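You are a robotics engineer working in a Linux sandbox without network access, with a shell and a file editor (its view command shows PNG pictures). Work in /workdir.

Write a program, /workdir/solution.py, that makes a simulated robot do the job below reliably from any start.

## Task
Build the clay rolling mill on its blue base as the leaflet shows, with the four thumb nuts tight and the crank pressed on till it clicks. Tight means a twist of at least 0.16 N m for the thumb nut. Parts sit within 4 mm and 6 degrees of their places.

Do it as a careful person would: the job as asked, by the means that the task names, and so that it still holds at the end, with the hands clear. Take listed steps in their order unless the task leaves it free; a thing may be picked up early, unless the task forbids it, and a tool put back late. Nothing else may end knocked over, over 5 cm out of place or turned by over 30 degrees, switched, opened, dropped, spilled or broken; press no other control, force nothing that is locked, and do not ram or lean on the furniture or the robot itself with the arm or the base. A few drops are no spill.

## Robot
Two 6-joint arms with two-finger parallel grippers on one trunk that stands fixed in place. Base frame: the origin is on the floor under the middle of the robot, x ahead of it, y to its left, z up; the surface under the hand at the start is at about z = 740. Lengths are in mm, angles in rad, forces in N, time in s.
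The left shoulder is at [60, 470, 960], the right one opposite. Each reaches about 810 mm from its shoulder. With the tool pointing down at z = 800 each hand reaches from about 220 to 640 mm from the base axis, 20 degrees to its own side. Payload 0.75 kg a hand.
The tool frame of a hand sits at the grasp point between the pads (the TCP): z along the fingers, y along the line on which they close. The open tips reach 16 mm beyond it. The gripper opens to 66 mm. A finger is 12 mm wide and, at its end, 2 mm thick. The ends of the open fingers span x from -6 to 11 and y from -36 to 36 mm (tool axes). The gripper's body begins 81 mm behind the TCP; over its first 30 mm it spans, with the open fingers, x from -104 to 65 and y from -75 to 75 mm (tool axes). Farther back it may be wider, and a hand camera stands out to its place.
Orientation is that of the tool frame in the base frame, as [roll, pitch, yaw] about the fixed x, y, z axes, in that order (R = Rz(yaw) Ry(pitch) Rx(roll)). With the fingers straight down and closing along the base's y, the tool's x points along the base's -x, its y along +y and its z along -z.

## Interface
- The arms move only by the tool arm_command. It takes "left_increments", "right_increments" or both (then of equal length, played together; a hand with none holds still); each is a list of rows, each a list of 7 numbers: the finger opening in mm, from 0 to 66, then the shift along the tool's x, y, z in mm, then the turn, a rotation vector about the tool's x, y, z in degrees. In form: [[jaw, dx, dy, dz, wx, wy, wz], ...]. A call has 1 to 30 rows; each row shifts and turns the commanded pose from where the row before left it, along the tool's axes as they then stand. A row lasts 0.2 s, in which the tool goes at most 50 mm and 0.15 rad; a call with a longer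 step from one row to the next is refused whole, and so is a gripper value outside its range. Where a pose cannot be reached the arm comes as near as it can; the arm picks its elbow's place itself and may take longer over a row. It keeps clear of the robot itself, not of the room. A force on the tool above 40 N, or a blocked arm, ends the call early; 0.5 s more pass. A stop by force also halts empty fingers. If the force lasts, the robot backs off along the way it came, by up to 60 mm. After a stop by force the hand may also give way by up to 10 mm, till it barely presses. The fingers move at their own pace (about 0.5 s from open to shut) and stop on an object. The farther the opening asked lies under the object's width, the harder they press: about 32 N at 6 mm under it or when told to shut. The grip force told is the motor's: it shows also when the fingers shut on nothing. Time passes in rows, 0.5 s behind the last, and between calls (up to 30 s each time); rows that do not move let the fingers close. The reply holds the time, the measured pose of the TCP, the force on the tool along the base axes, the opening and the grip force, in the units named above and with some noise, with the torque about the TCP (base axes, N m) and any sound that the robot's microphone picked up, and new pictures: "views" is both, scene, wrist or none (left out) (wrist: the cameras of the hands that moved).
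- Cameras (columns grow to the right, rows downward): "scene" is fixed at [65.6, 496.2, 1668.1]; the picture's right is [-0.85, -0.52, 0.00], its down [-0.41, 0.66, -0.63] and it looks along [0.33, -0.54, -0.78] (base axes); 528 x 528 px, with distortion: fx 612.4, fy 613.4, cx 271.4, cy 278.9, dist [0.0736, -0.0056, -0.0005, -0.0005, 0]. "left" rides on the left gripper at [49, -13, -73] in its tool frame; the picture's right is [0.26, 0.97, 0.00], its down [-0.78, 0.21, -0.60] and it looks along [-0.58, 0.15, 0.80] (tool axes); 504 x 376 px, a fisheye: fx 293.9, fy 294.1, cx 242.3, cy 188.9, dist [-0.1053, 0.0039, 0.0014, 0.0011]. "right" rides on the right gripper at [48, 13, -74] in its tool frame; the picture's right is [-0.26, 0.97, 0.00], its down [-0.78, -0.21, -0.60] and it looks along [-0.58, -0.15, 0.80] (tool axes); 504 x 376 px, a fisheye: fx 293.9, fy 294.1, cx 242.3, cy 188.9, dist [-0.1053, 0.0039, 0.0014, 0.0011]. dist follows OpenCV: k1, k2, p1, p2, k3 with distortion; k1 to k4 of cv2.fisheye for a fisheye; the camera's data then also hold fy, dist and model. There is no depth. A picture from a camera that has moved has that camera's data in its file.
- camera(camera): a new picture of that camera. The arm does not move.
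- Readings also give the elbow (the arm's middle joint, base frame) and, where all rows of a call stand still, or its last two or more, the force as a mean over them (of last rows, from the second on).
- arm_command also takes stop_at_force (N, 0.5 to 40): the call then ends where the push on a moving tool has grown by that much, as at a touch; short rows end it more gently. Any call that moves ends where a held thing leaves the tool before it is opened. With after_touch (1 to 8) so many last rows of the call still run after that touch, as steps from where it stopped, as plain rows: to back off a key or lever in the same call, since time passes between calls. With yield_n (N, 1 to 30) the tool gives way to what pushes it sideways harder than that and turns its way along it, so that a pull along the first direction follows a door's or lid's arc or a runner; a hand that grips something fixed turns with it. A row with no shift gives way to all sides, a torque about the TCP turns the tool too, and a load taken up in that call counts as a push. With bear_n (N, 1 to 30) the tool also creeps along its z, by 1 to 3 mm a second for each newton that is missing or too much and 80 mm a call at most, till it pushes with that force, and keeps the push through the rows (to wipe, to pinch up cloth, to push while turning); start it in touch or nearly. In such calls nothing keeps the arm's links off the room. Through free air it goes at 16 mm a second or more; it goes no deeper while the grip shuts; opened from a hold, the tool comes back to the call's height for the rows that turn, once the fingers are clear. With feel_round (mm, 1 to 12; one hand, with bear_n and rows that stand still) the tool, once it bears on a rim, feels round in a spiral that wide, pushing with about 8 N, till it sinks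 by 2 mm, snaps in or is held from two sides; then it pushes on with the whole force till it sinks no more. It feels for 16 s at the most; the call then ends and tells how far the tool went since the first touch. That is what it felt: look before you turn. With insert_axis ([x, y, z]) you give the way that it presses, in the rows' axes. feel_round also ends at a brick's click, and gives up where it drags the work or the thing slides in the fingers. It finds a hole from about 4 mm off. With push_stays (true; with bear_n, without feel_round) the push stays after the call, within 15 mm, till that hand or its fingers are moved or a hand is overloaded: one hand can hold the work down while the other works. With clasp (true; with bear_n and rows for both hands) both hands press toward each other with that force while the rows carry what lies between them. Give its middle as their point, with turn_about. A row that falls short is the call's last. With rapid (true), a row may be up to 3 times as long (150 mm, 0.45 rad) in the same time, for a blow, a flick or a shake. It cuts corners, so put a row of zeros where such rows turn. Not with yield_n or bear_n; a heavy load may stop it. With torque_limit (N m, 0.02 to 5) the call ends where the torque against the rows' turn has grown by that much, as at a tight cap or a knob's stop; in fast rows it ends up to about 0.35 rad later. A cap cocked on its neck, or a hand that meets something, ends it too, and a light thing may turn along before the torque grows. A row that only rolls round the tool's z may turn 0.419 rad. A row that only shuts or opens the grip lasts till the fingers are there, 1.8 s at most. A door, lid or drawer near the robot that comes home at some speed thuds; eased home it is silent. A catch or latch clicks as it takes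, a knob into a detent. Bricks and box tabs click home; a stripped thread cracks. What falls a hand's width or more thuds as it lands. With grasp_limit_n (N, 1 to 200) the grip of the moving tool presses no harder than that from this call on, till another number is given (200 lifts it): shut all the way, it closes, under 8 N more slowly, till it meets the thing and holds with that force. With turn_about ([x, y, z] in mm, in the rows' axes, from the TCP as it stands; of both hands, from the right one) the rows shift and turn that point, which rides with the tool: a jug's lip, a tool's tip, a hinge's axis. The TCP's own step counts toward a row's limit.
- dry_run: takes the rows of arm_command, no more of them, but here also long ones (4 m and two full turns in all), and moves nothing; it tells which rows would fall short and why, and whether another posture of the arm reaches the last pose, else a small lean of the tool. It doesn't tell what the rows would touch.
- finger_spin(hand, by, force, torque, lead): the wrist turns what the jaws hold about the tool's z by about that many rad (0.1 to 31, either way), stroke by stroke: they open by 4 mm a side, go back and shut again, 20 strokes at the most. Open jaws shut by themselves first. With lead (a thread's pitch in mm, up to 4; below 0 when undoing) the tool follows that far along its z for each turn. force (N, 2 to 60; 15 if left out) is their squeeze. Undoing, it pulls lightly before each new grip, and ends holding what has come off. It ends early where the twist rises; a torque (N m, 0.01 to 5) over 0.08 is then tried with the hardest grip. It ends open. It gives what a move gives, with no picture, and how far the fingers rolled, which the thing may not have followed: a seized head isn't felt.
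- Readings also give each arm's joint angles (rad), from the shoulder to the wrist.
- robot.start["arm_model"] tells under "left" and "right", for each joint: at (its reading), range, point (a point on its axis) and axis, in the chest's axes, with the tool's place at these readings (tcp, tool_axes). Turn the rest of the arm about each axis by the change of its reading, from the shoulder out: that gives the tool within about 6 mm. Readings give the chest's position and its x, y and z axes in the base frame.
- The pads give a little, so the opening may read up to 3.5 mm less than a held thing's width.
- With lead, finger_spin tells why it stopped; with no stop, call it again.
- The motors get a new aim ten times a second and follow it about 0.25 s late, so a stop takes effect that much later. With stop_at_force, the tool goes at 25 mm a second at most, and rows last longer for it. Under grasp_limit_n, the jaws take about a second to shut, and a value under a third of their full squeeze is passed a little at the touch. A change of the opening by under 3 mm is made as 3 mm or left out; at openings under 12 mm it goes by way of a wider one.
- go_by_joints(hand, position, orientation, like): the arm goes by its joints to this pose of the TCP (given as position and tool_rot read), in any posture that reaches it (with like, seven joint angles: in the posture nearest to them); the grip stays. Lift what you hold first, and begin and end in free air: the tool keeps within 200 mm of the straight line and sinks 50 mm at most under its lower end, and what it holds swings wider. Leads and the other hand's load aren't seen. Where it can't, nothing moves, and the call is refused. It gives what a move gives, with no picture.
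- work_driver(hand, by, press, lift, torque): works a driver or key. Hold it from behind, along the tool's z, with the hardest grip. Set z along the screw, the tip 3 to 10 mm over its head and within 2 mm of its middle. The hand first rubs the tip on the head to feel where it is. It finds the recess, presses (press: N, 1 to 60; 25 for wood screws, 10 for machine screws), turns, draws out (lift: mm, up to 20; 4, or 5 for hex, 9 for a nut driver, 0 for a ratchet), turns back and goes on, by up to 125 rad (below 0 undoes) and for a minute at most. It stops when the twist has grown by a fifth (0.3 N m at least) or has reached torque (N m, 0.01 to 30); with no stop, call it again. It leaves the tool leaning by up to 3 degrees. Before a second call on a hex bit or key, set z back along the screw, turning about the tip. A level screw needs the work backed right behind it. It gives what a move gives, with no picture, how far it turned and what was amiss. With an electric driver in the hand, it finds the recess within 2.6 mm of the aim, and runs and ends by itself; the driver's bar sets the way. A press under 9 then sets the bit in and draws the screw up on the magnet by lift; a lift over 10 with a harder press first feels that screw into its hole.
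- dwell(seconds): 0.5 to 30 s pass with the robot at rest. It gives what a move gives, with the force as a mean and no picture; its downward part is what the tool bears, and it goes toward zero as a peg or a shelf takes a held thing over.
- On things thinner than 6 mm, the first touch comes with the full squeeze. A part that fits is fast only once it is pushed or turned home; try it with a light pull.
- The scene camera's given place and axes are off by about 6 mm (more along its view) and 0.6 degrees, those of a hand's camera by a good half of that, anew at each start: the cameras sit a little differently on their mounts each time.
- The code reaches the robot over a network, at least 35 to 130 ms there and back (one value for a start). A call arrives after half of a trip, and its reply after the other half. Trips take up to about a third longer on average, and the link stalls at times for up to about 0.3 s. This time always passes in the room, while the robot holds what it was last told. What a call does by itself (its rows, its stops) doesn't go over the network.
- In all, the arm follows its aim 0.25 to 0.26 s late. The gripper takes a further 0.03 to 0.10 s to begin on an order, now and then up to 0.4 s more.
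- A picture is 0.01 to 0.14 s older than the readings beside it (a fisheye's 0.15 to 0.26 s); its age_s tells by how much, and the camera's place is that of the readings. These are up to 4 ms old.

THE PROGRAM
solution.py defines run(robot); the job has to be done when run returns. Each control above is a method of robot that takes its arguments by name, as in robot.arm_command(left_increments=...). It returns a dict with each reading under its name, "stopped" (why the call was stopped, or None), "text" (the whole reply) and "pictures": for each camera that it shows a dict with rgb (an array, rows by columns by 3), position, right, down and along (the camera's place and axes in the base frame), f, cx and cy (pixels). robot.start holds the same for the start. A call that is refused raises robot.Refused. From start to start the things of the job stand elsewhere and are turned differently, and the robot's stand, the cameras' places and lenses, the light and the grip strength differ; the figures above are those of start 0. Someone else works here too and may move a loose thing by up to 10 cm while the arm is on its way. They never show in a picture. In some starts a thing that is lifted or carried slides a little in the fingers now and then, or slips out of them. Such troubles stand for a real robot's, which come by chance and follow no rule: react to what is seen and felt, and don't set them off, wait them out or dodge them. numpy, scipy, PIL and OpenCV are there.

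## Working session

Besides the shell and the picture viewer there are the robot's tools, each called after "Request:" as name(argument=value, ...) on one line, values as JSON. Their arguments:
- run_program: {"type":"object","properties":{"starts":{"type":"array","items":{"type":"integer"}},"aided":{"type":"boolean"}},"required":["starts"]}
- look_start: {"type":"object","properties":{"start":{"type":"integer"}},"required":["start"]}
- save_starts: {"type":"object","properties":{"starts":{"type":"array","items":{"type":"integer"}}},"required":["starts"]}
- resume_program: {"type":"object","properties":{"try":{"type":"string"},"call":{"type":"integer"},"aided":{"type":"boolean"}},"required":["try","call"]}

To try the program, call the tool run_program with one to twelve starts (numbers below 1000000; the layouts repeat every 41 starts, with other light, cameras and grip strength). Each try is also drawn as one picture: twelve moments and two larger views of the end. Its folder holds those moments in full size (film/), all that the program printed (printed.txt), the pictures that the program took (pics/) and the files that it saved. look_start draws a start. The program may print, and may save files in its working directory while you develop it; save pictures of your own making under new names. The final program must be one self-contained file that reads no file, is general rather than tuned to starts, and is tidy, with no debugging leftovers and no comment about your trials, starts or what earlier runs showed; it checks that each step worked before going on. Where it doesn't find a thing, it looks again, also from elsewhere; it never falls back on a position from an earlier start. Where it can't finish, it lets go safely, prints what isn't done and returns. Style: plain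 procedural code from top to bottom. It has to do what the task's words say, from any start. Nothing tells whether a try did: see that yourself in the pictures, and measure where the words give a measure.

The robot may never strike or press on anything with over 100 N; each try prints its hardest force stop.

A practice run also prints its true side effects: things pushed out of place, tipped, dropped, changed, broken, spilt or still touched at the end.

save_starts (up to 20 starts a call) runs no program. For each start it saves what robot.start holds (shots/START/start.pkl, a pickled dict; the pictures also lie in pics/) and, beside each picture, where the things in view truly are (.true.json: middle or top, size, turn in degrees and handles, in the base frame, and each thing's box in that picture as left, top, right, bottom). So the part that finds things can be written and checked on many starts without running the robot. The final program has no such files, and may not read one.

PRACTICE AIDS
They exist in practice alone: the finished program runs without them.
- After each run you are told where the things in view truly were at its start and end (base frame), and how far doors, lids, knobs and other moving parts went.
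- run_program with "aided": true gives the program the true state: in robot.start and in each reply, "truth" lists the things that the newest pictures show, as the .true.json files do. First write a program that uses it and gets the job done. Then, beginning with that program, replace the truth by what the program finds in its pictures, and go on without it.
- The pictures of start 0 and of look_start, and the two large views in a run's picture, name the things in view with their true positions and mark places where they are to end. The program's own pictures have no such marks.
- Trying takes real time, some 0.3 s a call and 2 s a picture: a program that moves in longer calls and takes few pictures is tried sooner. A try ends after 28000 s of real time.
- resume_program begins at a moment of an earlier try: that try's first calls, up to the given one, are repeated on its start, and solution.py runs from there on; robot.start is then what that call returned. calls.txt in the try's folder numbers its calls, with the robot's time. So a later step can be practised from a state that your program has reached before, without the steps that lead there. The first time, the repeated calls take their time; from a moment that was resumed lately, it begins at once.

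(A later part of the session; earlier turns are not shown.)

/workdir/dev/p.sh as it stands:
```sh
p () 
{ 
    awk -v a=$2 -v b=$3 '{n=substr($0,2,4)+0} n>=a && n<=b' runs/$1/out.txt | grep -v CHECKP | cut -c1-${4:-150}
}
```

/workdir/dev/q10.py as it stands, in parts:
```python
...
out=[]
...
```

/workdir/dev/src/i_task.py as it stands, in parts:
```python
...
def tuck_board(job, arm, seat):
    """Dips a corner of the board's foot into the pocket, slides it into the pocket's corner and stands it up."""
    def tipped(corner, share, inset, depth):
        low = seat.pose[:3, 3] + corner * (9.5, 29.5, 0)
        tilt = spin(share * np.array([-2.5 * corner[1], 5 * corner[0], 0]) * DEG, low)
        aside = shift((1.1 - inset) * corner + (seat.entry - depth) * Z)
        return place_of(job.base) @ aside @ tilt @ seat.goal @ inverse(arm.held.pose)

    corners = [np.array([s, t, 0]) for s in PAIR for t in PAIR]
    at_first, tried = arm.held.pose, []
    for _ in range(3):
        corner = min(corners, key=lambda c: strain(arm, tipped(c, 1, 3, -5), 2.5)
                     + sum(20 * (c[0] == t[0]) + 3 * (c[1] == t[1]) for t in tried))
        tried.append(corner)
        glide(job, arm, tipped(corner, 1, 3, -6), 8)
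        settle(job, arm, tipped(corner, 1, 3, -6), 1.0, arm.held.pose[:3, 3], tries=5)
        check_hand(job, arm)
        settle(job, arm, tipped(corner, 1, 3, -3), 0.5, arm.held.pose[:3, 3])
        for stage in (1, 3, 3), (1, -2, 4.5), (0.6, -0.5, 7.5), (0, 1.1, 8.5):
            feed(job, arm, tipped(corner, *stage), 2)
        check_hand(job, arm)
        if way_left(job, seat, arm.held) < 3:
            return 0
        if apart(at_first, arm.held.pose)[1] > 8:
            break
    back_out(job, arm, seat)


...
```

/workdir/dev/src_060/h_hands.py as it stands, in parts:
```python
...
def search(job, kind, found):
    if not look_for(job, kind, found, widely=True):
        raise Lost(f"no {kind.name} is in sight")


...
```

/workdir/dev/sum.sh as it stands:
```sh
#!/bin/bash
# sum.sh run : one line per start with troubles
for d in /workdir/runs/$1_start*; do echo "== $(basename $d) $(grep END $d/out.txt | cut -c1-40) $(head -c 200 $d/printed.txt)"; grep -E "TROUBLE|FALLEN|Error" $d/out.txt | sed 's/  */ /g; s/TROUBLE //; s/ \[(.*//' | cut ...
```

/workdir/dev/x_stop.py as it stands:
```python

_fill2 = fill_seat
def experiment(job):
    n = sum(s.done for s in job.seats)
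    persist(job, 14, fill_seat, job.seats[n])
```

Request:
run_program(starts=[94,95,96,97,98,99,100,101,102,103,104,105], aided=true)

```text
start 94: the program ran to its end; ended at 1803 s after 1114 calls; force stops 1, the hardest at 40 N; side effects: none; picture: runs/061_start94/film.png
truly, at the start (base frame, mm): bearing block middle [615.0, 297.0, 755.0], turned -9.0 degrees; bearing block middle [341.0, -204.0, 755.0], turned -58.0 degrees; spacer block middle [328.0, 114.0, 758.0], turned 90.0 degrees; spacer block middle [477.0, -305.0, 758.0], turned -21.0 degrees; cap block middle [312.0, 216.0, 755.0], turned 91.0 degrees; cap block middle [306.0, -103.0, 755.0], turned 151.0 degrees; idle roller middle [461.0, 265.0, 762.0], turned -179.0 degrees; drive roller middle [531.0, 255.0, 762.0], turned 179.0 degrees; feed board middle [572.0, -117.0, 775.0], turned 133.0 degrees; feed board middle [628.0, -265.0, 775.0], turned 125.0 degrees; thumb nut middle [331.0, 374.0, 749.0], turned 134.0 degrees; thumb nut middle [323.0, 166.0, 749.0], turned 55.0 degrees; thumb nut middle [381.0, -126.0, 749.0], turned -24.0 degrees; thumb nut middle [298.0, -289.0, 749.0], turned 101.0 degrees; hand crank middle [392.0, -336.0, 751.0], turned 23.0 degrees; rolling mill base middle [470.0, 50.0, 803.0], turned -90.0 degrees
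truly, at the end (base frame, mm): bearing block middle [335.0, 105.0, 771.0], turned 90.0 degrees; bearing block middle [336.0, -28.0, 771.0], turned 90.0 degrees; spacer block middle [335.0, 105.0, 804.0], turned 90.0 degrees; spacer block middle [335.0, -28.0, 804.0], turned -90.0 degrees; cap block middle [335.0, 105.0, 838.0], turned 90.0 degrees; cap block middle [335.0, -28.0, 838.0], turned 90.0 degrees; idle roller middle [335.0, 38.0, 785.0], turned 0.0 degrees; drive roller middle [335.0, 31.0, 822.0], turned -180.0 degrees; feed board middle [379.0, 38.0, 782.0], turned 90.0 degrees; feed board middle [289.0, 38.0, 782.0], turned -89.0 degrees; thumb nut middle [361.0, 105.0, 862.0], turned 90.0 degrees; thumb nut middle [307.0, 104.0, 862.0], turned -82.0 degrees; thumb nut middle [362.0, -27.0, 862.0], turned -29.0 degrees; thumb nut middle [308.0, -28.0, 862.0], turned 98.0 degrees; hand crank middle [334.0, -69.0, 800.0], turned -180.0 degrees; square window wall middle [345.0, -552.0, 778.0], turned 0.0 degrees

start 95: the program ran to its end; ended at 1571 s after 1034 calls; force stops 0; side effects: none; picture: runs/061_start95/film.png
truly, at the start (base frame, mm): bearing block middle [350.0, 108.0, 755.0], turned -4.0 degrees; bearing block middle [674.0, -251.0, 755.0], turned 123.0 degrees; spacer block middle [368.0, 217.0, 758.0], turned -147.0 degrees; spacer block middle [462.0, -114.0, 758.0], turned -85.0 degrees; cap block middle [322.0, 344.0, 755.0], turned -74.0 degrees; cap block middle [592.0, 44.0, 755.0], turned -138.0 degrees; idle roller middle [458.0, 284.0, 762.0], turned -174.0 degrees; drive roller middle [529.0, 280.0, 762.0], turned -175.0 degrees; feed board middle [331.0, -119.0, 775.0], turned 146.0 degrees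; feed board middle [461.0, -213.0, 775.0], turned -92.0 degrees; thumb nut middle [545.0, -109.0, 749.0], turned -92.0 degrees; thumb nut middle [317.0, 30.0, 749.0], turned -91.0 degrees; thumb nut middle [607.0, 236.0, 749.0], turned -47.0 degrees; thumb nut middle [322.0, -252.0, 749.0], turned 87.0 degrees; hand crank middle [426.0, -345.0, 751.0], turned -7.0 degrees; rolling mill base middle [470.0, 50.0, 803.0], turned -90.0 degrees
truly, at the end (base frame, mm): bearing block middle [335.0, 85.0, 771.0], turned 90.0 degrees; bearing block middle [334.0, -49.0, 771.0], turned 90.0 degrees; spacer block middle [335.0, 84.0, 804.0], turned -90.0 degrees; spacer block middle [335.0, -49.0, 804.0], turned -90.0 degrees; cap block middle [335.0, 84.0, 838.0], turned -90.0 degrees; cap block middle [336.0, -48.0, 838.0], turned -90.0 degrees; idle roller middle [335.0, 19.0, 785.0], turned 0.0 degrees; drive roller middle [336.0, 9.0, 822.0], turned -180.0 degrees; feed board middle [381.0, 18.0, 782.0], turned 90.0 degrees; feed board middle [290.0, 17.0, 782.0], turned 90.0 degrees; thumb nut middle [362.0, -48.0, 862.0], turned -95.0 degrees; thumb nut middle [309.0, 84.0, 862.0], turned -124.0 degrees; thumb nut middle [363.0, 84.0, 862.0], turned -120.0 degrees; thumb nut middle [308.0, -48.0, 862.0], turned 93.0 degrees; hand crank middle [353.0, -90.0, 837.0], turned 0.0 degrees; square window wall middle [345.0, -552.0, 778.0], turned 0.0 degrees

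start 96: the program ran to its end; ended at 1500 s after 990 calls; force stops 0; side effects: none; picture: runs/061_start96/film.png
truly, at the start (base frame, mm): bearing block middle [307.0, 294.0, 755.0], turned 164.0 degrees; bearing block middle [306.0, -123.0, 755.0], turned 172.0 degrees; spacer block middle [335.0, 192.0, 758.0], turned -125.0 degrees; spacer block middle [361.0, -272.0, 758.0], turned -96.0 degrees; cap block middle [407.0, 298.0, 755.0], turned 175.0 degrees; cap block middle [590.0, -178.0, 755.0], turned -157.0 degrees; idle roller middle [513.0, 217.0, 762.0], turned 152.0 degrees; drive roller middle [570.0, 174.0, 762.0], turned 150.0 degrees; feed board middle [609.0, -407.0, 775.0], turned 171.0 degrees; feed board middle [486.0, -277.0, 775.0], turned -115.0 degrees; thumb nut middle [389.0, 94.0, 749.0], turned -143.0 degrees; thumb nut middle [350.0, -16.0, 749.0], turned 29.0 degrees; thumb nut middle [526.0, -174.0, 749.0], turned 49.0 degrees; thumb nut middle [343.0, -196.0, 749.0], turned 17.0 degrees; hand crank middle [478.0, -431.0, 751.0], turned 16.0 degrees; rolling mill base middle [470.0, -50.0, 803.0], turned -90.0 degrees
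truly, at the end (base frame, mm): bearing block middle [336.0, 46.0, 771.0], turned -91.0 degrees; bearing block middle [335.0, -88.0, 771.0], turned 89.0 degrees; spacer block middle [336.0, 46.0, 804.0], turned -91.0 degrees; spacer block middle [335.0, -88.0, 804.0], turned -91.0 degrees; cap block middle [336.0, 46.0, 838.0], turned -91.0 degrees; cap block middle [335.0, -88.0, 838.0], turned 89.0 degrees; idle roller middle [336.0, -23.0, 785.0], turned -1.0 degrees; drive roller middle [335.0, -29.0, 822.0], turned 179.0 degrees; feed board middle [291.0, -20.0, 782.0], turned -91.0 degrees; feed board middle [381.0, -21.0, 782.0], turned -91.0 degrees; thumb nut middle [310.0, 46.0, 862.0], turned 136.0 degrees; thumb nut middle [364.0, 45.0, 862.0], turned -15.0 degrees; thumb nut middle [362.0, -87.0, 862.0], turned 35.0 degrees; thumb nut middle [308.0, -86.0, 862.0], turned 22.0 degrees; hand crank middle [333.0, -128.0, 800.0], turned 179.0 degrees; painted chiminea middle [450.0, 481.0, 753.0], turned -90.0 degrees

start 97: the program ran to its end; ended at 1523 s after 1024 calls; force stops 0; side effects: none; picture: runs/061_start97/film.png
truly, at the start (base frame, mm): bearing block middle [506.0, 388.0, 755.0], turned -143.0 degrees; bearing block middle [376.0, -176.0, 755.0], turned -92.0 degrees; spacer block middle [440.0, 238.0, 758.0], turned 106.0 degrees; spacer block middle [426.0, -305.0, 758.0], turned -92.0 degrees; cap block middle [676.0, 123.0, 755.0], turned 4.0 degrees; cap block middle [369.0, -42.0, 755.0], turned 118.0 degrees; idle roller middle [540.0, 239.0, 762.0], turned -172.0 degrees; drive roller middle [610.0, 238.0, 762.0], turned -173.0 degrees; feed board middle [653.0, -210.0, 775.0], turned -107.0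 degrees; feed board middle [616.0, -372.0, 775.0], turned 65.0 degrees; thumb nut middle [374.0, 28.0, 749.0], turned 82.0 degrees; thumb nut middle [533.0, -283.0, 749.0], turned 163.0 degrees; thumb nut middle [482.0, -132.0, 749.0], turned -52.0 degrees; thumb nut middle [450.0, -196.0, 749.0], turned 55.0 degrees; hand crank middle [435.0, -407.0, 751.0], turned -9.0 degrees; rolling mill base middle [520.0, 0.0, 803.0], turned -90.0 degrees
truly, at the end (base frame, mm): bearing block middle [384.0, 48.0, 771.0], turned -90.0 degrees; bearing block middle [385.0, -85.0, 771.0], turned -90.0 degrees; spacer block middle [385.0, 48.0, 804.0], turned 90.0 degrees; spacer block middle [386.0, -86.0, 804.0], turned -90.0 degrees; cap block middle [385.0, 48.0, 838.0], turned 90.0 degrees; cap block middle [385.0, -86.0, 838.0], turned 90.0 degrees; idle roller middle [385.0, -20.0, 785.0], turned 0.0 degrees; drive roller middle [385.0, -27.0, 822.0], turned -180.0 degrees; feed board middle [431.0, -19.0, 782.0], turned -90.0 degrees; feed board middle [341.0, -19.0, 782.0], turned 91.0 degrees; thumb nut middle [358.0, 47.0, 862.0], turned 44.0 degrees; thumb nut middle [359.0, -85.0, 862.0], turned 145.0 degrees; thumb nut middle [412.0, 47.0, 862.0], turned -4.0 degrees; thumb nut middle [413.0, -85.0, 862.0], turned 27.0 degrees; hand crank middle [384.0, -126.0, 800.0], turned -180.0 degrees; square window wall middle [395.0, -602.0, 778.0], turned 0.0 degrees

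start 98: the program ran to its end; ended at 1540 s after 1012 calls; force stops 0; side effects: none; picture: runs/061_start98/film.png
truly, at the start (base frame, mm): bearing block middle [313.0, 100.0, 755.0], turned -106.0 degrees; bearing block middle [373.0, -116.0, 755.0], turned -154.0 degrees; spacer block middle [310.0, 265.0, 758.0], turned 59.0 degrees; spacer block middle [449.0, -208.0, 758.0], turned 159.0 degrees; cap block middle [461.0, 405.0, 755.0], turned -93.0 degrees; cap block middle [337.0, -345.0, 755.0], turned 178.0 degrees; idle roller middle [432.0, 255.0, 762.0], turned -179.0 degrees; drive roller middle [502.0, 245.0, 762.0], turned 180.0 degrees; feed board middle [344.0, -213.0, 775.0], turned 172.0 degrees; feed board middle [684.0, -166.0, 775.0], turned -26.0 degrees; thumb nut middle [320.0, 397.0, 749.0], turned 90.0 degrees; thumb nut middle [304.0, -139.0, 749.0], turned 99.0 degrees; thumb nut middle [290.0, 28.0, 749.0], turned -67.0 degrees; thumb nut middle [563.0, -79.0, 749.0], turned -177.0 degrees; hand crank middle [513.0, -330.0, 751.0], turned 25.0 degrees; rolling mill base middle [470.0, 50.0, 803.0], turned -90.0 degrees
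truly, at the end (base frame, mm): bearing block middle [333.0, 92.0, 771.0], turned -90.0 degrees; bearing block middle [333.0, -41.0, 771.0], turned -90.0 degrees; spacer block middle [333.0, 92.0, 804.0], turned 90.0 degrees; spacer block middle [332.0, -41.0, 804.0], turned 90.0 degrees; cap block middle [333.0, 92.0, 838.0], turned -90.0 degrees; cap block middle [333.0, -41.0, 838.0], turned 90.0 degrees; idle roller middle [333.0, 26.0, 785.0], turned 180.0 degrees; drive roller middle [333.0, 18.0, 822.0], turned 180.0 degrees; feed board middle [287.0, 26.0, 782.0], turned -90.0 degrees; feed board middle [378.0, 25.0, 782.0], turned -91.0 degrees; thumb nut middle [360.0, 92.0, 862.0], turned 76.0 degrees; thumb nut middle [360.0, -40.0, 862.0], turned 108.0 degrees; thumb nut middle [306.0, 92.0, 862.0], turned -13.0 degrees; thumb nut middle [306.0, -40.0, 862.0], turned -146.0 degrees; hand crank middle [328.0, -82.0, 800.0], turned 180.0 degrees; square window wall middle [345.0, -552.0, 778.0], turned 0.0 degrees

start 99: the program ran to its end; ended at 1643 s after 1110 calls; force stops 0; side effects: none; picture: runs/061_start99/film.png
truly, at the start (base frame, mm): bearing block middle [357.0, 224.0, 755.0], turned -84.0 degrees; bearing block middle [323.0, -216.0, 755.0], turned -135.0 degrees; spacer block middle [355.0, 339.0, 758.0], turned -26.0 degrees; spacer block middle [496.0, -304.0, 758.0], turned -20.0 degrees; cap block middle [554.0, 428.0, 755.0], turned 157.0 degrees; cap block middle [338.0, -129.0, 755.0], turned 102.0 degrees; idle roller middle [452.0, 272.0, 762.0], turned 176.0 degrees; drive roller middle [521.0, 256.0, 762.0], turned 175.0 degrees; feed board middle [452.0, -120.0, 775.0], turned -177.0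 degrees; feed board middle [602.0, -188.0, 775.0], turned -115.0 degrees; thumb nut middle [591.0, 222.0, 749.0], turned -1.0 degrees; thumb nut middle [612.0, -1.0, 749.0], turned 98.0 degrees; thumb nut middle [559.0, -89.0, 749.0], turned 48.0 degrees; thumb nut middle [350.0, -15.0, 749.0], turned -101.0 degrees; hand crank middle [377.0, -329.0, 751.0], turned -28.0 degrees; rolling mill base middle [470.0, 50.0, 803.0], turned -90.0 degrees
truly, at the end (base frame, mm): bearing block middle [336.0, 88.0, 771.0], turned -90.0 degrees; bearing block middle [338.0, -44.0, 771.0], turned -89.0 degrees; spacer block middle [336.0, 89.0, 804.0], turned -89.0 degrees; spacer block middle [338.0, -45.0, 804.0], turned -89.0 degrees; cap block middle [335.0, 89.0, 838.0], turned 91.0 degrees; cap block middle [338.0, -45.0, 838.0], turned 91.0 degrees; idle roller middle [337.0, 21.0, 785.0], turned -179.0 degrees; drive roller middle [336.0, 14.0, 822.0], turned -179.0 degrees; feed board middle [382.0, 23.0, 782.0], turned -89.0 degrees; feed board middle [292.0, 21.0, 782.0], turned -89.0 degrees; thumb nut middle [363.0, 89.0, 862.0], turned 5.0 degrees; thumb nut middle [309.0, 88.0, 862.0], turned -2.0 degrees; thumb nut middle [365.0, -43.0, 862.0], turned 58.0 degrees; thumb nut middle [311.0, -44.0, 862.0], turned -163.0 degrees; hand crank middle [334.0, -85.0, 800.0], turned -179.0 degrees; square window wall middle [345.0, -552.0, 778.0], turned 0.0 degrees

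start 100: the program ran to its end; ended at 1444 s after 984 calls; force stops 0; side effects: none; picture: runs/061_start100/film.png
truly, at the start (base frame, mm): bearing block middle [328.0, 110.0, 755.0], turned 44.0 degrees; bearing block middle [352.0, -156.0, 755.0], turned -88.0 degrees; spacer block middle [362.0, 263.0, 758.0], turned -36.0 degrees; spacer block middle [393.0, -227.0, 758.0], turned -16.0 degrees; cap block middle [427.0, 409.0, 755.0], turned -111.0 degrees; cap block middle [589.0, -341.0, 755.0], turned -35.0 degrees; idle roller middle [514.0, 267.0, 762.0], turned -161.0 degrees; drive roller middle [584.0, 279.0, 762.0], turned -162.0 degrees; feed board middle [592.0, -126.0, 775.0], turned 28.0 degrees; feed board middle [529.0, -229.0, 775.0], turned 2.0 degrees; thumb nut middle [468.0, -76.0, 749.0], turned -31.0 degrees; thumb nut middle [473.0, -136.0, 749.0], turned 133.0 degrees; thumb nut middle [299.0, -61.0, 749.0], turned -39.0 degrees; thumb nut middle [629.0, 29.0, 749.0], turned 80.0 degrees; hand crank middle [432.0, -323.0, 751.0], turned 21.0 degrees; rolling mill base middle [470.0, 50.0, 803.0], turned -90.0 degrees
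truly, at the end (base frame, mm): bearing block middle [346.0, 98.0, 771.0], turned 90.0 degrees; bearing block middle [346.0, -35.0, 771.0], turned -90.0 degrees; spacer block middle [346.0, 98.0, 804.0], turned -90.0 degrees; spacer block middle [345.0, -35.0, 804.0], turned -90.0 degrees; cap block middle [346.0, 97.0, 838.0], turned -90.0 degrees; cap block middle [345.0, -35.0, 838.0], turned -90.0 degrees; idle roller middle [346.0, 30.0, 785.0], turned 180.0 degrees; drive roller middle [345.0, 23.0, 822.0], turned 180.0 degrees; feed board middle [390.0, 31.0, 782.0], turned 90.0 degrees; feed board middle [300.0, 31.0, 782.0], turned 90.0 degrees; thumb nut middle [372.0, -35.0, 862.0], turned -20.0 degrees; thumb nut middle [318.0, -35.0, 862.0], turned 137.0 degrees; thumb nut middle [372.0, 97.0, 862.0], turned -50.0 degrees; thumb nut middle [318.0, 97.0, 862.0], turned -11.0 degrees; hand crank middle [343.0, -77.0, 800.0], turned 180.0 degrees; square window wall middle [345.0, -552.0, 778.0], turned 0.0 degrees

start 101: the program ran to its end; ended at 1630 s after 1087 calls; force stops 0; side effects: none; picture: runs/061_start101/film.png
truly, at the start (base frame, mm): bearing block middle [605.0, 147.0, 755.0], turned 6.0 degrees; bearing block middle [327.0, -82.0, 755.0], turned 128.0 degrees; spacer block middle [374.0, 220.0, 758.0], turned 116.0 degrees; spacer block middle [318.0, -232.0, 758.0], turned 106.0 degrees; cap block middle [333.0, 315.0, 755.0], turned -46.0 degrees; cap block middle [429.0, -238.0, 755.0], turned 91.0 degrees; idle roller middle [467.0, 286.0, 762.0], turned -169.0 degrees; drive roller middle [537.0, 289.0, 762.0], turned -170.0 degrees; feed board middle [581.0, -127.0, 775.0], turned 65.0 degrees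; feed board middle [674.0, -267.0, 775.0], turned 106.0 degrees; thumb nut middle [511.0, 437.0, 749.0], turned -151.0 degrees; thumb nut middle [353.0, 70.0, 749.0], turned -124.0 degrees; thumb nut middle [311.0, 8.0, 749.0], turned -71.0 degrees; thumb nut middle [329.0, -329.0, 749.0], turned -164.0 degrees; hand crank middle [519.0, -354.0, 751.0], turned 6.0 degrees; rolling mill base middle [470.0, 50.0, 803.0], turned -90.0 degrees
truly, at the end (base frame, mm): bearing block middle [333.0, 90.0, 771.0], turned -89.0 degrees; bearing block middle [336.0, -43.0, 771.0], turned 91.0 degrees; spacer block middle [333.0, 89.0, 804.0], turned 91.0 degrees; spacer block middle [336.0, -43.0, 804.0], turned 91.0 degrees; cap block middle [333.0, 90.0, 838.0], turned -89.0 degrees; cap block middle [336.0, -43.0, 838.0], turned 91.0 degrees; idle roller middle [335.0, 23.0, 785.0], turned 1.0 degrees; drive roller middle [334.0, 14.0, 822.0], turned -179.0 degrees; feed board middle [379.0, 24.0, 782.0], turned 91.0 degrees; feed board middle [289.0, 22.0, 782.0], turned 91.0 degrees; thumb nut middle [359.0, 90.0, 862.0], turned 156.0 degrees; thumb nut middle [305.0, 89.0, 862.0], turned -96.0 degrees; thumb nut middle [362.0, -42.0, 862.0], turned -115.0 degrees; thumb nut middle [308.0, -43.0, 862.0], turned -158.0 degrees; hand crank middle [333.0, -85.0, 800.0], turned -179.0 degrees; square window wall middle [345.0, -552.0, 778.0], turned 0.0 degrees

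start 102: the program ran to its end; ended at 1487 s after 1009 calls; force stops 0; side effects: none; picture: runs/061_start102/film.png
truly, at the start (base frame, mm): bearing block middle [380.0, -94.0, 755.0], turned -37.0 degrees; bearing block middle [298.0, -94.0, 755.0], turned 169.0 degrees; spacer block middle [581.0, 361.0, 758.0], turned -6.0 degrees; spacer block middle [383.0, -222.0, 758.0], turned -112.0 degrees; cap block middle [376.0, 248.0, 755.0], turned 8.0 degrees; cap block middle [318.0, -350.0, 755.0], turned 3.0 degrees; idle roller middle [445.0, 267.0, 762.0], turned 176.0 degrees; drive roller middle [514.0, 251.0, 762.0], turned 175.0 degrees; feed board middle [472.0, -134.0, 775.0], turned 98.0 degrees; feed board middle [506.0, -292.0, 775.0], turned -127.0 degrees; thumb nut middle [597.0, 50.0, 749.0], turned 159.0 degrees; thumb nut middle [316.0, 315.0, 749.0], turned -76.0 degrees; thumb nut middle [589.0, -171.0, 749.0], turned 52.0 degrees; thumb nut middle [580.0, 159.0, 749.0], turned -44.0 degrees; hand crank middle [395.0, -305.0, 751.0], turned -29.0 degrees; rolling mill base middle [470.0, 50.0, 803.0], turned -90.0 degrees
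truly, at the end (base frame, mm): bearing block middle [333.0, -15.0, 771.0], turned -89.0 degrees; bearing block middle [331.0, 118.0, 771.0], turned -89.0 degrees; spacer block middle [331.0, 118.0, 804.0], turned 91.0 degrees; spacer block middle [332.0, -15.0, 804.0], turned -89.0 degrees; cap block middle [331.0, 117.0, 838.0], turned -89.0 degrees; cap block middle [333.0, -14.0, 838.0], turned -89.0 degrees; idle roller middle [332.0, 50.0, 785.0], turned -179.0 degrees; drive roller middle [332.0, 43.0, 822.0], turned -179.0 degrees; feed board middle [377.0, 53.0, 782.0], turned 91.0 degrees; feed board middle [287.0, 51.0, 782.0], turned -89.0 degrees; thumb nut middle [359.0, -14.0, 862.0], turned 135.0 degrees; thumb nut middle [357.0, 118.0, 862.0], turned -100.0 degrees; thumb nut middle [305.0, -14.0, 862.0], turned 70.0 degrees; thumb nut middle [303.0, 118.0, 862.0], turned -88.0 degrees; hand crank middle [328.0, -57.0, 800.0], turned -180.0 degrees; square window wall middle [345.0, -552.0, 778.0], turned 0.0 degrees

start 103: the program ran to its end; ended at 1631 s after 1068 calls; force stops 3, the hardest at 40 N; side effects: none; picture: runs/061_start103/film.png
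truly, at the start (base frame, mm): bearing block middle [314.0, 253.0, 755.0], turned 142.0 degrees; bearing block middle [315.0, -97.0, 755.0], turned -59.0 degrees; spacer block middle [496.0, 541.0, 758.0], turned -71.0 degrees; spacer block middle [425.0, -87.0, 758.0], turned 173.0 degrees; cap block middle [363.0, 358.0, 755.0], turned -173.0 degrees; cap block middle [473.0, 26.0, 755.0], turned 95.0 degrees; idle roller middle [446.0, 378.0, 762.0], turned 174.0 degrees; drive roller middle [515.0, 359.0, 762.0], turned 172.0 degrees; feed board middle [610.0, 68.0, 775.0], turned -92.0 degrees; feed board middle [598.0, -134.0, 775.0], turned 73.0 degrees; thumb nut middle [622.0, 365.0, 749.0], turned -117.0 degrees; thumb nut middle [524.0, -63.0, 749.0], turned 157.0 degrees; thumb nut middle [621.0, 249.0, 749.0], turned 125.0 degrees; thumb nut middle [611.0, 183.0, 749.0], turned 98.0 degrees; hand crank middle [364.0, -198.0, 751.0], turned -17.0 degrees; roller rest middle [480.0, 374.0, 746.0], turned -97.0 degrees
truly, at the end (base frame, mm): bearing block middle [330.0, 113.0, 771.0], turned -85.0 degrees; bearing block middle [341.0, -19.0, 771.0], turned -85.0 degrees; spacer block middle [329.0, 114.0, 804.0], turned -85.0 degrees; spacer block middle [341.0, -18.0, 804.0], turned 95.0 degrees; cap block middle [329.0, 114.0, 838.0], turned -85.0 degrees; cap block middle [341.0, -18.0, 838.0], turned 95.0 degrees; idle roller middle [335.0, 46.0, 785.0], turned 5.0 degrees; drive roller middle [336.0, 40.0, 822.0], turned -175.0 degrees; feed board middle [380.0, 52.0, 782.0], turned -85.0 degrees; feed board middle [290.0, 44.0, 782.0], turned 95.0 degrees; thumb nut middle [356.0, 116.0, 862.0], turned -171.0 degrees; thumb nut middle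 [314.0, -20.0, 862.0], turned 84.0 degrees; thumb nut middle [302.0, 111.0, 862.0], turned 82.0 degrees; thumb nut middle [368.0, -16.0, 862.0], turned 64.0 degrees; hand crank middle [343.0, -59.0, 800.0], turned -175.0 degrees; square window wall middle [345.0, -452.0, 778.0], turned 0.0 degrees

start 104: the program ran to its end; ended at 1484 s after 998 calls; force stops 0; side effects: none; picture: runs/061_start104/film.png
truly, at the start (base frame, mm): bearing block middle [307.0, 376.0, 755.0], turned 18.0 degrees; bearing block middle [416.0, -174.0, 755.0], turned -21.0 degrees; spacer block middle [393.0, 214.0, 758.0], turned -89.0 degrees; spacer block middle [309.0, -336.0, 758.0], turned -141.0 degrees; cap block middle [384.0, 352.0, 755.0], turned 22.0 degrees; cap block middle [344.0, -451.0, 755.0], turned 60.0 degrees; idle roller middle [493.0, 202.0, 762.0], turned -164.0 degrees; drive roller middle [563.0, 211.0, 762.0], turned -165.0 degrees; feed board middle [522.0, -155.0, 775.0], turned -10.0 degrees; feed board middle [501.0, -267.0, 775.0], turned 63.0 degrees; thumb nut middle [304.0, -176.0, 749.0], turned 22.0 degrees; thumb nut middle [613.0, 64.0, 749.0], turned -126.0 degrees; thumb nut middle [511.0, -361.0, 749.0], turned 42.0 degrees; thumb nut middle [287.0, -64.0, 749.0], turned 86.0 degrees; hand crank middle [396.0, -350.0, 751.0], turned -13.0 degrees; rolling mill base middle [470.0, 0.0, 803.0], turned -90.0 degrees
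truly, at the end (base frame, mm): bearing block middle [332.0, 48.0, 771.0], turned 90.0 degrees; bearing block middle [331.0, -85.0, 771.0], turned -91.0 degrees; spacer block middle [332.0, 47.0, 804.0], turned -90.0 degrees; spacer block middle [332.0, -85.0, 804.0], turned -90.0 degrees; cap block middle [331.0, 48.0, 838.0], turned 90.0 degrees; cap block middle [331.0, -85.0, 838.0], turned 90.0 degrees; idle roller middle [331.0, -19.0, 785.0], turned 0.0 degrees; drive roller middle [331.0, -28.0, 822.0], turned -180.0 degrees; feed board middle [377.0, -19.0, 782.0], turned 90.0 degrees; feed board middle [286.0, -19.0, 782.0], turned 90.0 degrees; thumb nut middle [358.0, -85.0, 862.0], turned 52.0 degrees; thumb nut middle [304.0, 47.0, 862.0], turned 138.0 degrees; thumb nut middle [304.0, -85.0, 862.0], turned 85.0 degrees; thumb nut middle [358.0, 47.0, 862.0], turned 117.0 degrees; hand crank middle [328.0, -127.0, 800.0], turned 180.0 degrees; square window wall middle [345.0, -602.0, 778.0], turned 0.0 degrees

start 105: the program ran to its end; ended at 1503 s after 1028 calls; force stops 0; side effects: none; picture: runs/061_start105/film.png
truly, at the start (base frame, mm): bearing block middle [359.0, 241.0, 755.0], turned -12.0 degrees; bearing block middle [370.0, -384.0, 755.0], turned 104.0 degrees; spacer block middle [285.0, 148.0, 758.0], turned 171.0 degrees; spacer block middle [320.0, -128.0, 758.0], turned 11.0 degrees; cap block middle [400.0, 364.0, 755.0], turned 98.0 degrees; cap block middle [370.0, -239.0, 755.0], turned 56.0 degrees; idle roller middle [524.0, 280.0, 762.0], turned 158.0 degrees; drive roller middle [585.0, 244.0, 762.0], turned 157.0 degrees; feed board middle [587.0, -119.0, 775.0], turned -107.0 degrees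; feed board middle [503.0, -233.0, 775.0], turned 2.0 degrees; thumb nut middle [326.0, -12.0, 749.0], turned 128.0 degrees; thumb nut middle [308.0, 64.0, 749.0], turned 8.0 degrees; thumb nut middle [439.0, -102.0, 749.0], turned -126.0 degrees; thumb nut middle [469.0, -153.0, 749.0], turned 16.0 degrees; hand crank middle [326.0, -317.0, 751.0], turned 6.0 degrees; rolling mill base middle [470.0, 50.0, 803.0], turned -90.0 degrees
truly, at the end (base frame, mm): bearing block middle [339.0, -48.0, 771.0], turned -90.0 degrees; bearing block middle [338.0, 85.0, 771.0], turned -90.0 degrees; spacer block middle [338.0, 85.0, 804.0], turned -90.0 degrees; spacer block middle [338.0, -48.0, 804.0], turned 90.0 degrees; cap block middle [338.0, 85.0, 838.0], turned 90.0 degrees; cap block middle [339.0, -48.0, 838.0], turned 90.0 degrees; idle roller middle [338.0, 20.0, 785.0], turned 0.0 degrees; drive roller middle [338.0, 10.0, 822.0], turned -180.0 degrees; feed board middle [382.0, 18.0, 782.0], turned -90.0 degrees; feed board middle [293.0, 19.0, 782.0], turned 90.0 degrees; thumb nut middle [364.0, 84.0, 862.0], turned 121.0 degrees; thumb nut middle [310.0, 84.0, 862.0], turned -15.0 degrees; thumb nut middle [365.0, -48.0, 862.0], turned -121.0 degrees; thumb nut middle [311.0, -48.0, 862.0], turned 3.0 degrees; hand crank middle [336.0, -89.0, 800.0], turned -180.0 degrees; square window wall middle [345.0, -552.0, 778.0], turned 0.0 degrees
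```

```bash
cd /workdir; dev/sum.sh 061 80 8 | cut -c1-420; cat > dev/q26.py <<'E'
import glob,re,sys,numpy as np
np.set_printoptions(precision=2,suppress=True,linewidth=150)
free,last,lag=[],[],[]
for f in sorted(sum((glob.glob(f'/workdir/runs/{r}_start*/out.txt') for r in sys.argv[1:]),[])):
    R=[]
    for l in open(f):
        m=re.search(r'roll (True|False) (-?[\d.]+) tz (-?[\d.]+)',l)
        if m: R.append((m[1]=='True',float(m[2]),float(m[3])))
        if 'SEATED thumb' in l:
            free+=[r[2] for r in R[:-1] if r[0] and 158<r[1]<161.5]
            last.append((R[-2][2],R[-1][2],R[-1][1]-R[-2][1]));R=[]
last=np.array(last);P=[0,5,50,95,100]
print(len(last),'free',np.percentile(free,P),'max2',np.percentile(last[:,:2].max(1),P),'min2',np.percentile(last[:,:2].min(1),P),'step',np.percentile(last[:,2],P))
E
python3 dev/q26.py 055 059 061
```

```text
== 061_start100 [ 984] END clock 1444 real 1022 

== 061_start101 [1087] END clock 1630 real 1106 
[ 528] the cap is not where it was;[ 537] FALLEN cap [ 378. -260. 755.] cap#184@[ 378. -260. 740.]up[-0. 0. 1.]v2.9;[ 701] the thumb nut slipped out of the fingers;[ 713] FALLEN thumb nut [308. 168. 749.] thumb nut#206@[307. 168. 740.]up[-0. -0;
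== 061_start102 [1009] END clock 1487 real 1075 

== 061_start103 [1068] END clock 1631 real 1285 
[ 44] the bearing block is not where it was;[ 53] FALLEN bearing block [309. 190. 755.] bearing block#221@[309. 190. 740.]up;
== 061_start104 [ 998] END clock 1484 real 1024 

== 061_start105 [1028] END clock 1503 real 1031 
[ 143] the bearing block is not where it was;[ 189] FALLEN bearing block [308. 313. 755.] bearing block#147@[307. 313. 740.]u;
== 061_start94 [1114] END clock 1803 real 1260 
[ 44] the spacer is not where it was;[ 53] FALLEN spacer [303. 38. 759.] spacer#115@[304. 39. 740.]up[-0. -0. 1.]v0.0;[ 82] FALLEN idle roller [689. 149. 760.] None;[ 159] the bearing block slipped out of the fingers;[ 171] FALLEN bearing block [324. -53. 755.] None;[ 180] FALLEN bearing block [ 337. -146. 755.] bearing block#198@[ 351. -167. 75;[ 191] FALLEN bearing block [ 554. -114. 755.] None;[ 202] FALLEN bearin
== 061_start95 [1034] END clock 1571 real 1060 

== 061_start96 [ 990] END clock 1500 real 1067 

== 061_start97 [1024] END clock 1523 real 1046 

== 061_start98 [1012] END clock 1540 real 1080 

== 061_start99 [1110] END clock 1643 real 1129 
[ 138] the bearing block is not where it was;[ 147] FALLEN bearing block [ 326. -218. 755.] bearing block#156@[ 355. -220. 74;[ 309] the feed board does not go in;[ 329] the feed board does not sit in its place;
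140 free [-0.09 -0.03  0.03  0.1   0.16] max2 [0.31 0.31 0.37 0.46 0.53] min2 [0.26 0.26 0.31 0.38 0.41] step [2.  2.4 2.8 3.2 3.5]
```

```bash
cd /workdir; grep -h -o "heard[^|/]*" runs/0{55,59,61}_start*/out.txt | sort | uniq -c; . dev/p.sh; p 061_start99 258 312 150 | grep -E "take|feed \[|refit|TROUB" | sed 's/  */ /g'; p 061_start94 140 245 170 | grep -v -E "settle|feed \[" | sed 's/  */ /g' | head -60
```

```text
     27 heard: snap
      8 heard: snap 
[ 259] feed [375.7 17. 820.3] miss [-1.8 -0.5 -3.2] [-0.7 0.7 0. ] F [17.8 21.8 -3.9]
[ 262] feed [379.6 19.8 816.7] miss [-1. 0.2 -1.5] [-0.4 0.2 0.2] F [-2.3 -7.6 4.5]
[ 265] feed [384.6 23.2 814.5] miss [-0.5 0.2 -0.8] [-0.1 -0.2 0.2] F [-16.1 -22.5 2.8]
[ 271] take feed board#75@[ 606. -191. 740.] way(right c4.0 lean10 at[ 0. -48.2 70. ] jaw66)
[ 298] feed [290.8 -25.5 826.7] miss [-0.4 -0.4 -1.1] [-0.2 0.2 0.2] F [ 0. -0.4 5.3]
[ 301] feed [285.8 -20.6 825.3] miss [-3.8 3. -2.4] [ 0.3 0.6 -0. ] F [ -5.2 -27.3 8.7]
[ 304] feed [289.8 -23.3 820.8] miss [-3. 1.6 -4.9] [0.1 0.5 0. ] F [ 1.6 -11. 21.8]
[ 307] feed [295.2 -26.7 817.4] miss [-2.4 -0.7 -5.4] [-0.7 0.4 0. ] F [ 4.3 4.7 13.9]
[ 308] refit feed board [-0.1 -7. 8. -8.2 0.4 0.5] 0.97
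[ 309] TROUBLE the feed board does not go in
[ 142] grip l 32 gap 32.3 force 0.0
[ 145] look l gap32.3 bas46:1.0/0.9/s1.0 cap51:1.0/1.0/s0.8 thu54:1.0/1.0/s0.6 bea58:1.0/1.0/s2.0
[ 145] SEATED bearing block seen True [-0.6 -0.7 0.1 -0.6 0.5 0.3]
[ 145] fill_seat seat:bearing block[ 0. -66.2 16. ]
[ 145] take bearing block#52@[ 344. -203. 740.] way(right c2.2 lean0 at[ 0. 0. 31.] jaw34)
[ 150] look r gap33.5 bas46:0.9/0.8/s1.3 cap50:0.9/1.0/s1.7 bea52:1.0/0.8/s2.3 cra73:1.0/0.9/s1.6 thu74:0.9/0.8/s0.6
[ 152] look r gap33.5 cap50:1.0/1.0/s1.3 bea52:1.0/0.9/s1.2 cra73:1.0/0.9/s1.5 thu74:1.0/1.0/s0.7
[ 154] grip r 0 gap 19.2 force 32.9
[ 156] look r gap19.2 bas46:1.0/1.0/s1.3 cap50:1.0/1.0/s1.4 cra73:1.0/0.9/s1.5 thu74:1.0/1.0/s0.8 bea52:1.0/1.0/s0.6 HELD [-0.6 0. 30.9]
[ 156] fit_part right seat:bearing block[ 0. -66.2 16. ]
[ 158] !! arm_command stopped: stopped in row 5 (right hand): the held thing left the tool; the commanded pose is now the | 
[ 159] FORGET bearing block#52@[ 354. -124. 794.]
[ 159] TROUBLE the bearing block slipped out of the fingers
[ 159] fill_seat seat:bearing block[ 0. -66.2 16. ]
[ 162] look r gap66.0 bas46:0.9/1.0/s1.0
[ 162] examine [324. -53. 755.]
[ 165] look r gap66.0 bas46:0.8/0.9/s1.4 cap50:0.9/1.0/s0.8 thu70:0.7/0.8/s0.7
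[ 168] look r gap66.0 bas46:0.9/1.0/s1.0
[ 171] look r gap66.0 bas46:0.9/1.0/s0.9
[ 171] FALLEN bearing block [324. -53. 755.] None [(3.0, -9, 1), (2.8, 0, 0), (2.7, 0, 0), (2.6, -1, 1)]
[ 171] examine [ 337.2 -145.6 755. ]
[ 174] look r gap66.0 bas46:0.9/1.0/s0.8 cap50:1.0/1.0/s1.8 bea144:0.9/0.7/s2.6 thu70:0.9/1.0/s0.6
[ 177] look r gap66.0 bas46:0.9/1.0/s0.8 cap50:0.9/0.9/s1.9 thu70:1.0/0.9/s0.6
[ 180] look r gap66.0 bas46:0.9/1.0/s0.6 cap50:1.0/1.0/s1.3 thu70:0.5/0.9/s0.4
[ 180] FALLEN bearing block [ 337. -146. 755.] bearing block#198@[ 351. -167. 751.]up[-0. -1. -0.]v4.9 [(10.7, 0, 0), (10.7, 0, 0), (10.7, 0, 0), (10.3, 0, 1)]
[ 180] examine [ 553.8 -114.2 755. ]
[ 183] look r gap66.0 fee55:1.0/1.0/s0.8
[ 186] look r gap66.0 bas46:1.0/0.8/s2.5 fee55:1.0/1.0/s1.1 fee75:1.0/1.0/s1.4
[ 191] look l gap66.0 fee55:1.0/1.0/s0.8 thu70:1.0/1.0/s1.7
[ 191] FALLEN bearing block [ 554. -114. 755.] None [(0.0, 9, 1), (0.0, 9, 1), (0.0, 9, 0), (0.0, 9, 0)]
[ 191] examine [ 606.8 -237.4 755. ]
[ 196] look r gap66.0 fee55:1.0/1.0/s1.0 fee75:1.0/1.0/s0.8 spa76:1.0/1.0/s0.8
[ 199] look r gap66.0 fee75:1.0/1.0/s1.2 spa76:1.0/1.0/s1.6
[ 202] look r gap66.0 fee55:1.0/0.9/s0.7 fee75:1.0/1.0/s1.8
[ 202] FALLEN bearing block [ 607. -237. 755.] None [(0.0, 10, 0), (0.0, 9, 1), (0.0, 9, 1), (0.0, 9, 1)]
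[ 202] move_part move(bearing block#198@[ 351. -167. 751.]up[-0. -1. -0.]v4.9 c2.7 to [ 360. -260. 779.])
[ 202] take bearing block#198@[ 351. -167. 751.]up[-0. -1. -0.]v4.9 way(right c0.0 lean-20 at[-20.4 9.3 15. ] jaw44.0)
[ 205] look r gap44.0 bas46:0.8/1.0/s3.1 cap50:1.0/1.0/s1.5 bea198:1.0/0.8/s1.6 thu70:0.9/0.9/s0.8
[ 207] look r gap44.0 cap50:1.0/1.0/s1.5 bea198:1.0/0.7/s1.8 thu70:0.8/1.0/s0.6
[ 213] grip r 0 gap 29.4 force 33.2
[ 215] look r gap29.4 bas46:0.8/0.8/s1.5 cap50:1.0/1.0/s1.4 thu70:1.0/1.0/s0.9 bea198:1.0/0.8/s4.5 HELD [ 16. -15.3 14.7]
[ 215] set_down right [ 360. -260. 779.]
[ 218] look r gap29.4 spa76:1.0/1.0/s2.5 cra73:1.0/0.9/s1.8 thu74:0.6/0.9/s1.5 bea198:0.9/0.8/s2.1 HELD [ 15.9 -15.4 15. ]
[ 223] grip r 40.0 gap 40.4 force 0.0
[ 225] look r gap40.4 bea198:1.0/1.0/s1.1 cra73:1.0/0.9/s1.1 thu74:0.9/1.0/s1.7
[ 225] fill_seat seat:bearing block[ 0. -66.2 16. ]
[ 225] move_part move(bearing block#198@[ 361. -260. 779.]up[ 1. -0. 0.]v9.3 c2.4 to [ 380. -220. 740.])
[ 225] take bearing block#198@[ 361. -260. 779.]up[ 1. -0. 0.]v9.3 way(right c0.2 lean-40 at[-28.6 0. 29.5] jaw34)
[ 228] look r gap34.4 bas46:0.7/1.0/s0.4 bea198:1.0/0.9/s1.6
[ 230] look r gap34.4 cap50:1.0/1.0/s1.0 bea198:1.0/1.0/s0.9 cra73:1.0/1.0/s2.1 thu74:1.0/1.0/s0.9
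[ 233] grip r 0 gap 19.0 force 33.1
[ 235] look r gap19.0 bas46:0.8/1.0/s1.7 cap50:1.0/1.0/s1.7 cra73:1.0/1.0/s1.9 thu74:1.0/1.0/s0.9 bea198:1.0/1.0/s1.6 HELD [ 4.5 -0.1 38.4]
[ 235] set_down right [ 380. -220. 740.]
[ 238] look r gap19.0 bea198:1.0/0.8/s0.7 HELD [ 4.4 -0. 38.4]
[ 238] refit bearing block [-1.5 0.4 -3. 0.1 -3. -0.4] 0.94
[ 243] grip r 30 gap 30.0 force 0.1
[ 245] look r gap30.0 spa76:1.0/1.0/s2.0 bea198:0.9/0.7/s3.3 cra73:0.8/0.7/s4.2 thu74:1.0/1.0/s1.6
[ 245] fill_seat seat:bearing block[ 0. -66.2 16. ]
[ 245] take bearing block#198@[ 382. -222. 740.]up[-0. 0. 1.]v9.3 way(right c2.4 lean0 at[ 0. 0. 31.] jaw34)
```

```bash
cd /workdir/dev; sed -i 's/tipped(c, 1, 3, -5)/tipped(c, 1, 5, -5)/; s/tipped(corner, 1, 3, /tipped(corner, 1, 5, /g; s/for stage in (1, 3, 3), /for stage in (1, 5, 3), /' src/i_task.py; grep -n "tipped(\|for stage" src/i_task.py; cd ..; grep CHECKP runs/061_start99/out.txt | grep -E "\[ 2[78].\]"; dev/mk.sh 061_start99 271 x_stop.py
```

```text
160:    def tipped(corner, share, inset, depth):
169:        corner = min(corners, key=lambda c: strain(arm, tipped(c, 1, 5, -5), 2.5)
172:        glide(job, arm, tipped(corner, 1, 5, -6), 8)
173:        settle(job, arm, tipped(corner, 1, 5, -6), 1.0, arm.held.pose[:3, 3], tries=5)
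175:        settle(job, arm, tipped(corner, 1, 5, -3), 0.5, arm.held.pose[:3, 3])
176:        for stage in (1, 5, 3), (1, -2, 4.5), (0.6, -0.5, 7.5), (0, 1.1, 8.5):
177:            feed(job, arm, tipped(corner, *stage), 2)
[ 271] CHECKPOINT fill_seat clock 439 real 414
[ 282]     CHECKPOINT fit_part clock 457 real 425
```

Request:
resume_program(try="061_start99", call=271, aided=true)

```text
start 99: the program ran to its end; ended at 612 s after 122 calls; force stops 0; side effects: none; picture: runs/062_start99/film.png
truly, at the start (base frame, mm): bearing block middle [357.0, 224.0, 755.0], turned -84.0 degrees; bearing block middle [323.0, -216.0, 755.0], turned -135.0 degrees; spacer block middle [355.0, 339.0, 758.0], turned -26.0 degrees; spacer block middle [496.0, -304.0, 758.0], turned -20.0 degrees; cap block middle [554.0, 428.0, 755.0], turned 157.0 degrees; cap block middle [338.0, -129.0, 755.0], turned 102.0 degrees; idle roller middle [452.0, 272.0, 762.0], turned 176.0 degrees; drive roller middle [521.0, 256.0, 762.0], turned 175.0 degrees; feed board middle [452.0, -120.0, 775.0], turned -177.0 degrees; feed board middle [602.0, -188.0, 775.0], turned -115.0 degrees; thumb nut middle [591.0, 222.0, 749.0], turned -1.0 degrees; thumb nut middle [612.0, -1.0, 749.0], turned 98.0 degrees; thumb nut middle [559.0, -89.0, 749.0], turned 48.0 degrees; thumb nut middle [350.0, -15.0, 749.0], turned -101.0 degrees; hand crank middle [377.0, -329.0, 751.0], turned -28.0 degrees; rolling mill base middle [470.0, 50.0, 803.0], turned -90.0 degrees
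truly, at the end (base frame, mm): bearing block middle [336.0, 88.0, 771.0], turned -89.0 degrees; bearing block middle [338.0, -44.0, 771.0], turned -89.0 degrees; spacer block middle [355.0, 339.0, 758.0], turned -26.0 degrees; spacer block middle [496.0, -304.0, 758.0], turned -20.0 degrees; cap block middle [554.0, 428.0, 755.0], turned 157.0 degrees; cap block middle [338.0, -129.0, 755.0], turned 102.0 degrees; idle roller middle [337.0, 21.0, 785.0], turned -179.0 degrees; drive roller middle [521.0, 256.0, 762.0], turned 175.0 degrees; feed board middle [382.0, 23.0, 782.0], turned -89.0 degrees; feed board middle [293.0, 22.0, 782.0], turned -89.0 degrees; thumb nut middle [591.0, 222.0, 749.0], turned -1.0 degrees; thumb nut middle [612.0, -1.0, 749.0], turned 98.0 degrees; thumb nut middle [559.0, -89.0, 749.0], turned 48.0 degrees; thumb nut middle [399.0, -200.0, 749.0], turned -115.0 degrees; hand crank middle [377.0, -329.0, 751.0], turned -28.0 degrees; rolling mill base middle [337.0, 22.0, 803.0], turned -89.0 degrees
```

```bash
cd /workdir; grep -E "feed \[|TROUBLE|SEATED|refit" runs/062_start99/out.txt | sed 's/  */ /g' | cut -c1-120; . dev/p.sh; p 061_start105 138 190 130 | sed 's/  */ /g'
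```

```text
[ 301] feed [292.6 -28.5 828.9] miss [ 0.4 0.2 -0.7] [0.1 0.1 0. ] F [ -7.4 -16.9 7.4]
[ 304] feed [285.5 -21.6 827.4] miss [-4.1 3.1 -2.5] [0.4 0.5 0.2] F [ -5.6 -28.2 11.5]
[ 307] feed [289.6 -24.3 822.9] miss [-3.5 1.7 -5. ] [ 0.1 0.7 -0.2] F [ 1.2 -12.9 21. ]
[ 310] feed [295.1 -27.8 819.5] miss [-2.1 1.5 -2.9] [-0.5 0.4 0.1] F [ 6.3 5.5 13.5]
[ 311] refit feed board [ -1.1 -9.8 11.8 -12.1 0.8 -0.2] 0.97
[ 312] TROUBLE the feed board does not go in
[ 319] feed [ 586.1 -231.8 810.5] miss [-0.6 0. -0.2] [-0. -0. -0.] F [-14.3 -8.4 3.4]
[ 334] TROUBLE the feed board does not sit in its place
[ 363] feed [292.7 -29.2 826. ] miss [-0.1 0.1 -0.8] [-0.1 0.2 0.1] F [ 2.3 4.3 10.8]
[ 366] feed [285.6 -22.3 824.5] miss [-3.7 3.2 -2.6] [0.2 0.3 0.3] F [ -5.6 -26.9 12.2]
[ 369] feed [289.6 -25. 820. ] miss [-4.2 1.3 -4.8] [-0.1 0.6 0.1] F [ -6.2 -25.9 20.7]
[ 372] feed [294.9 -28.4 816.5] miss [-2.3 -0.3 -4.8] [-0.7 0.7 0.1] F [ 3.5 -1.8 12.7]
[ 373] refit feed board [ 0.2 -5.3 7.5 -6.8 0.3 0.5] 0.95
[ 384] feed [296.7 -24.8 820. ] miss [-1.6 0.1 -1. ] [-0.2 -0.2 0.3] F [ -9.1 -19.5 1.7]
[ 385] feed [303.8 -31.7 818.5] miss [ 3.7 -1.9 -0.5] [-0.1 -0.3 -0.3] F [ 9.6 20. -5.1]
[ 386] feed [300. -29.1 815.7] miss [ 1.8 -0.4 0.9] [-0. -0.6 -0.4] F [-4.1 -5.1 6. ]
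[ 387] feed [294.8 -25.8 814.8] miss [ 0.6 0.1 -0.5] [ 0.1 -0.1 -0.2] F [11.3 17.8 -4.6]
[ 393] SEATED feed board seen True [-0.1 0. -0.4 -0.1 0. 0.1]
[ 140] fill_seat seat:bearing block[ 0. 66.2 16. ]
[ 140] bring_base_near
[ 140] take bearing block#63@[370. 245. 740.] way(left c2.4 lean0 at[ 0. 0. 31.] jaw34)
[ 143] look l gap33.6 bas57:1.0/0.9/s2.1 idl70:0.9/1.0/s1.9 thu64:1.0/1.0/s1.2 thu65:1.0/1.0/s0.8
[ 143] TROUBLE the bearing block is not where it was
[ 143] fill_seat seat:bearing block[ 0. 66.2 16. ]
[ 143] bring_base_near
[ 143] take bearing block#94@[ 382. -385. 740.] way(right c17.3 lean20 at[-30. 0. 28.] jaw37)
[ 149] look r gap36.5 cap62:1.0/1.0/s1.3 bea94:1.0/1.0/s1.3
[ 151] look r gap36.5 cap62:1.0/0.9/s1.1 bea94:1.0/1.0/s0.8
[ 151] settle [-0.6 -0.4 -0.7] [-0.1 0.2 0.4] F [3. 1.8 5.1]
[ 153] settle [-0.4 0.6 -0.2] [0.1 0.1 0. ] F [ 0.5 -0.6 4.1]
[ 154] grip r 0 gap 19.0 force 33.1
[ 156] look r gap19.0 bea94:1.0/0.8/s2.0 HELD [-19.1 -0.5 34.5]
[ 156] fit_part right seat:bearing block[ 0. 66.2 16. ]
[ 160] look r gap19.0 bas57:1.0/0.9/s2.4 bea94:1.0/0.9/s0.5 HELD [-19.2 -0.4 34.6]
[ 161] settle [0.2 0.4 0.2] [ 0. -0.1 0. ] F [11.3 31.1 -1.2]
[ 162] look r gap19.0 bas57:1.0/0.9/s2.4 bea94:1.0/0.9/s0.4 HELD [-19.2 -0.4 34.7]
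[ 165] settle [-0.1 0.4 -0.3] [ 0.2 -0.1 -0.1] F [-0.8 -4.8 -7.5]
[ 167] feed [318.3 86.5 878.4] miss [-0.3 1. 2. ] [ 0.1 0.1 -0.1] F [-0.9 -2.8 2.2]
[ 167] lower_part right seat:bearing block[ 0. 66.2 16. ] 96.0
[ 168] feed [318.2 87.7 848.4] miss [-1. 0.5 -0.8] [0.2 0.3 0.1] F [2.9 5.3 5.7]
[ 169] feed [318.2 87.7 818.4] miss [-1.1 0.6 -0. ] [0.2 0.2 0.3] F [1.9 5.6 4.9]
[ 170] feed [318.2 87.7 790.4] miss [-0.6 0.5 0.2] [ 0.3 0.2 -0.1] F [1.2 2.3 4.9]
[ 172] grip r 32 gap 31.9 force 0.1
[ 175] look r gap31.9 bas57:1.0/0.9/s1.2 bea94:1.0/1.0/s1.7
[ 175] SEATED bearing block seen True [-0.9 -0.3 -0.4 -0.3 0.3 -0.1]
[ 175] fill_seat seat:bearing block[ 0. -66.2 16. ]
[ 180] look l gap65.5 bas57:0.9/1.0/s0.9
[ 180] examine [307.9 313.4 755.5]
[ 183] look l gap65.5 bea122:1.0/0.9/s1.0
[ 186] look l gap65.5 bas57:1.0/1.0/s1.5 spa59:1.0/0.9/s1.3 bea122:1.0/1.0/s1.7
[ 189] look l gap65.5 bea122:1.0/1.0/s1.7
[ 189] FALLEN bearing block [308. 313. 755.] bearing block#147@[307. 313. 740.]up[0. 0. 1.]v3.8 [(10.1, 10, 0), (10.1, 10, 0),
[ 189] take bearing block#147@[307. 313. 740.]up[0. 0. 1.]v3.8 way(left c5.7 lean-20 at[ 0. 0. 31.] jaw34)
```

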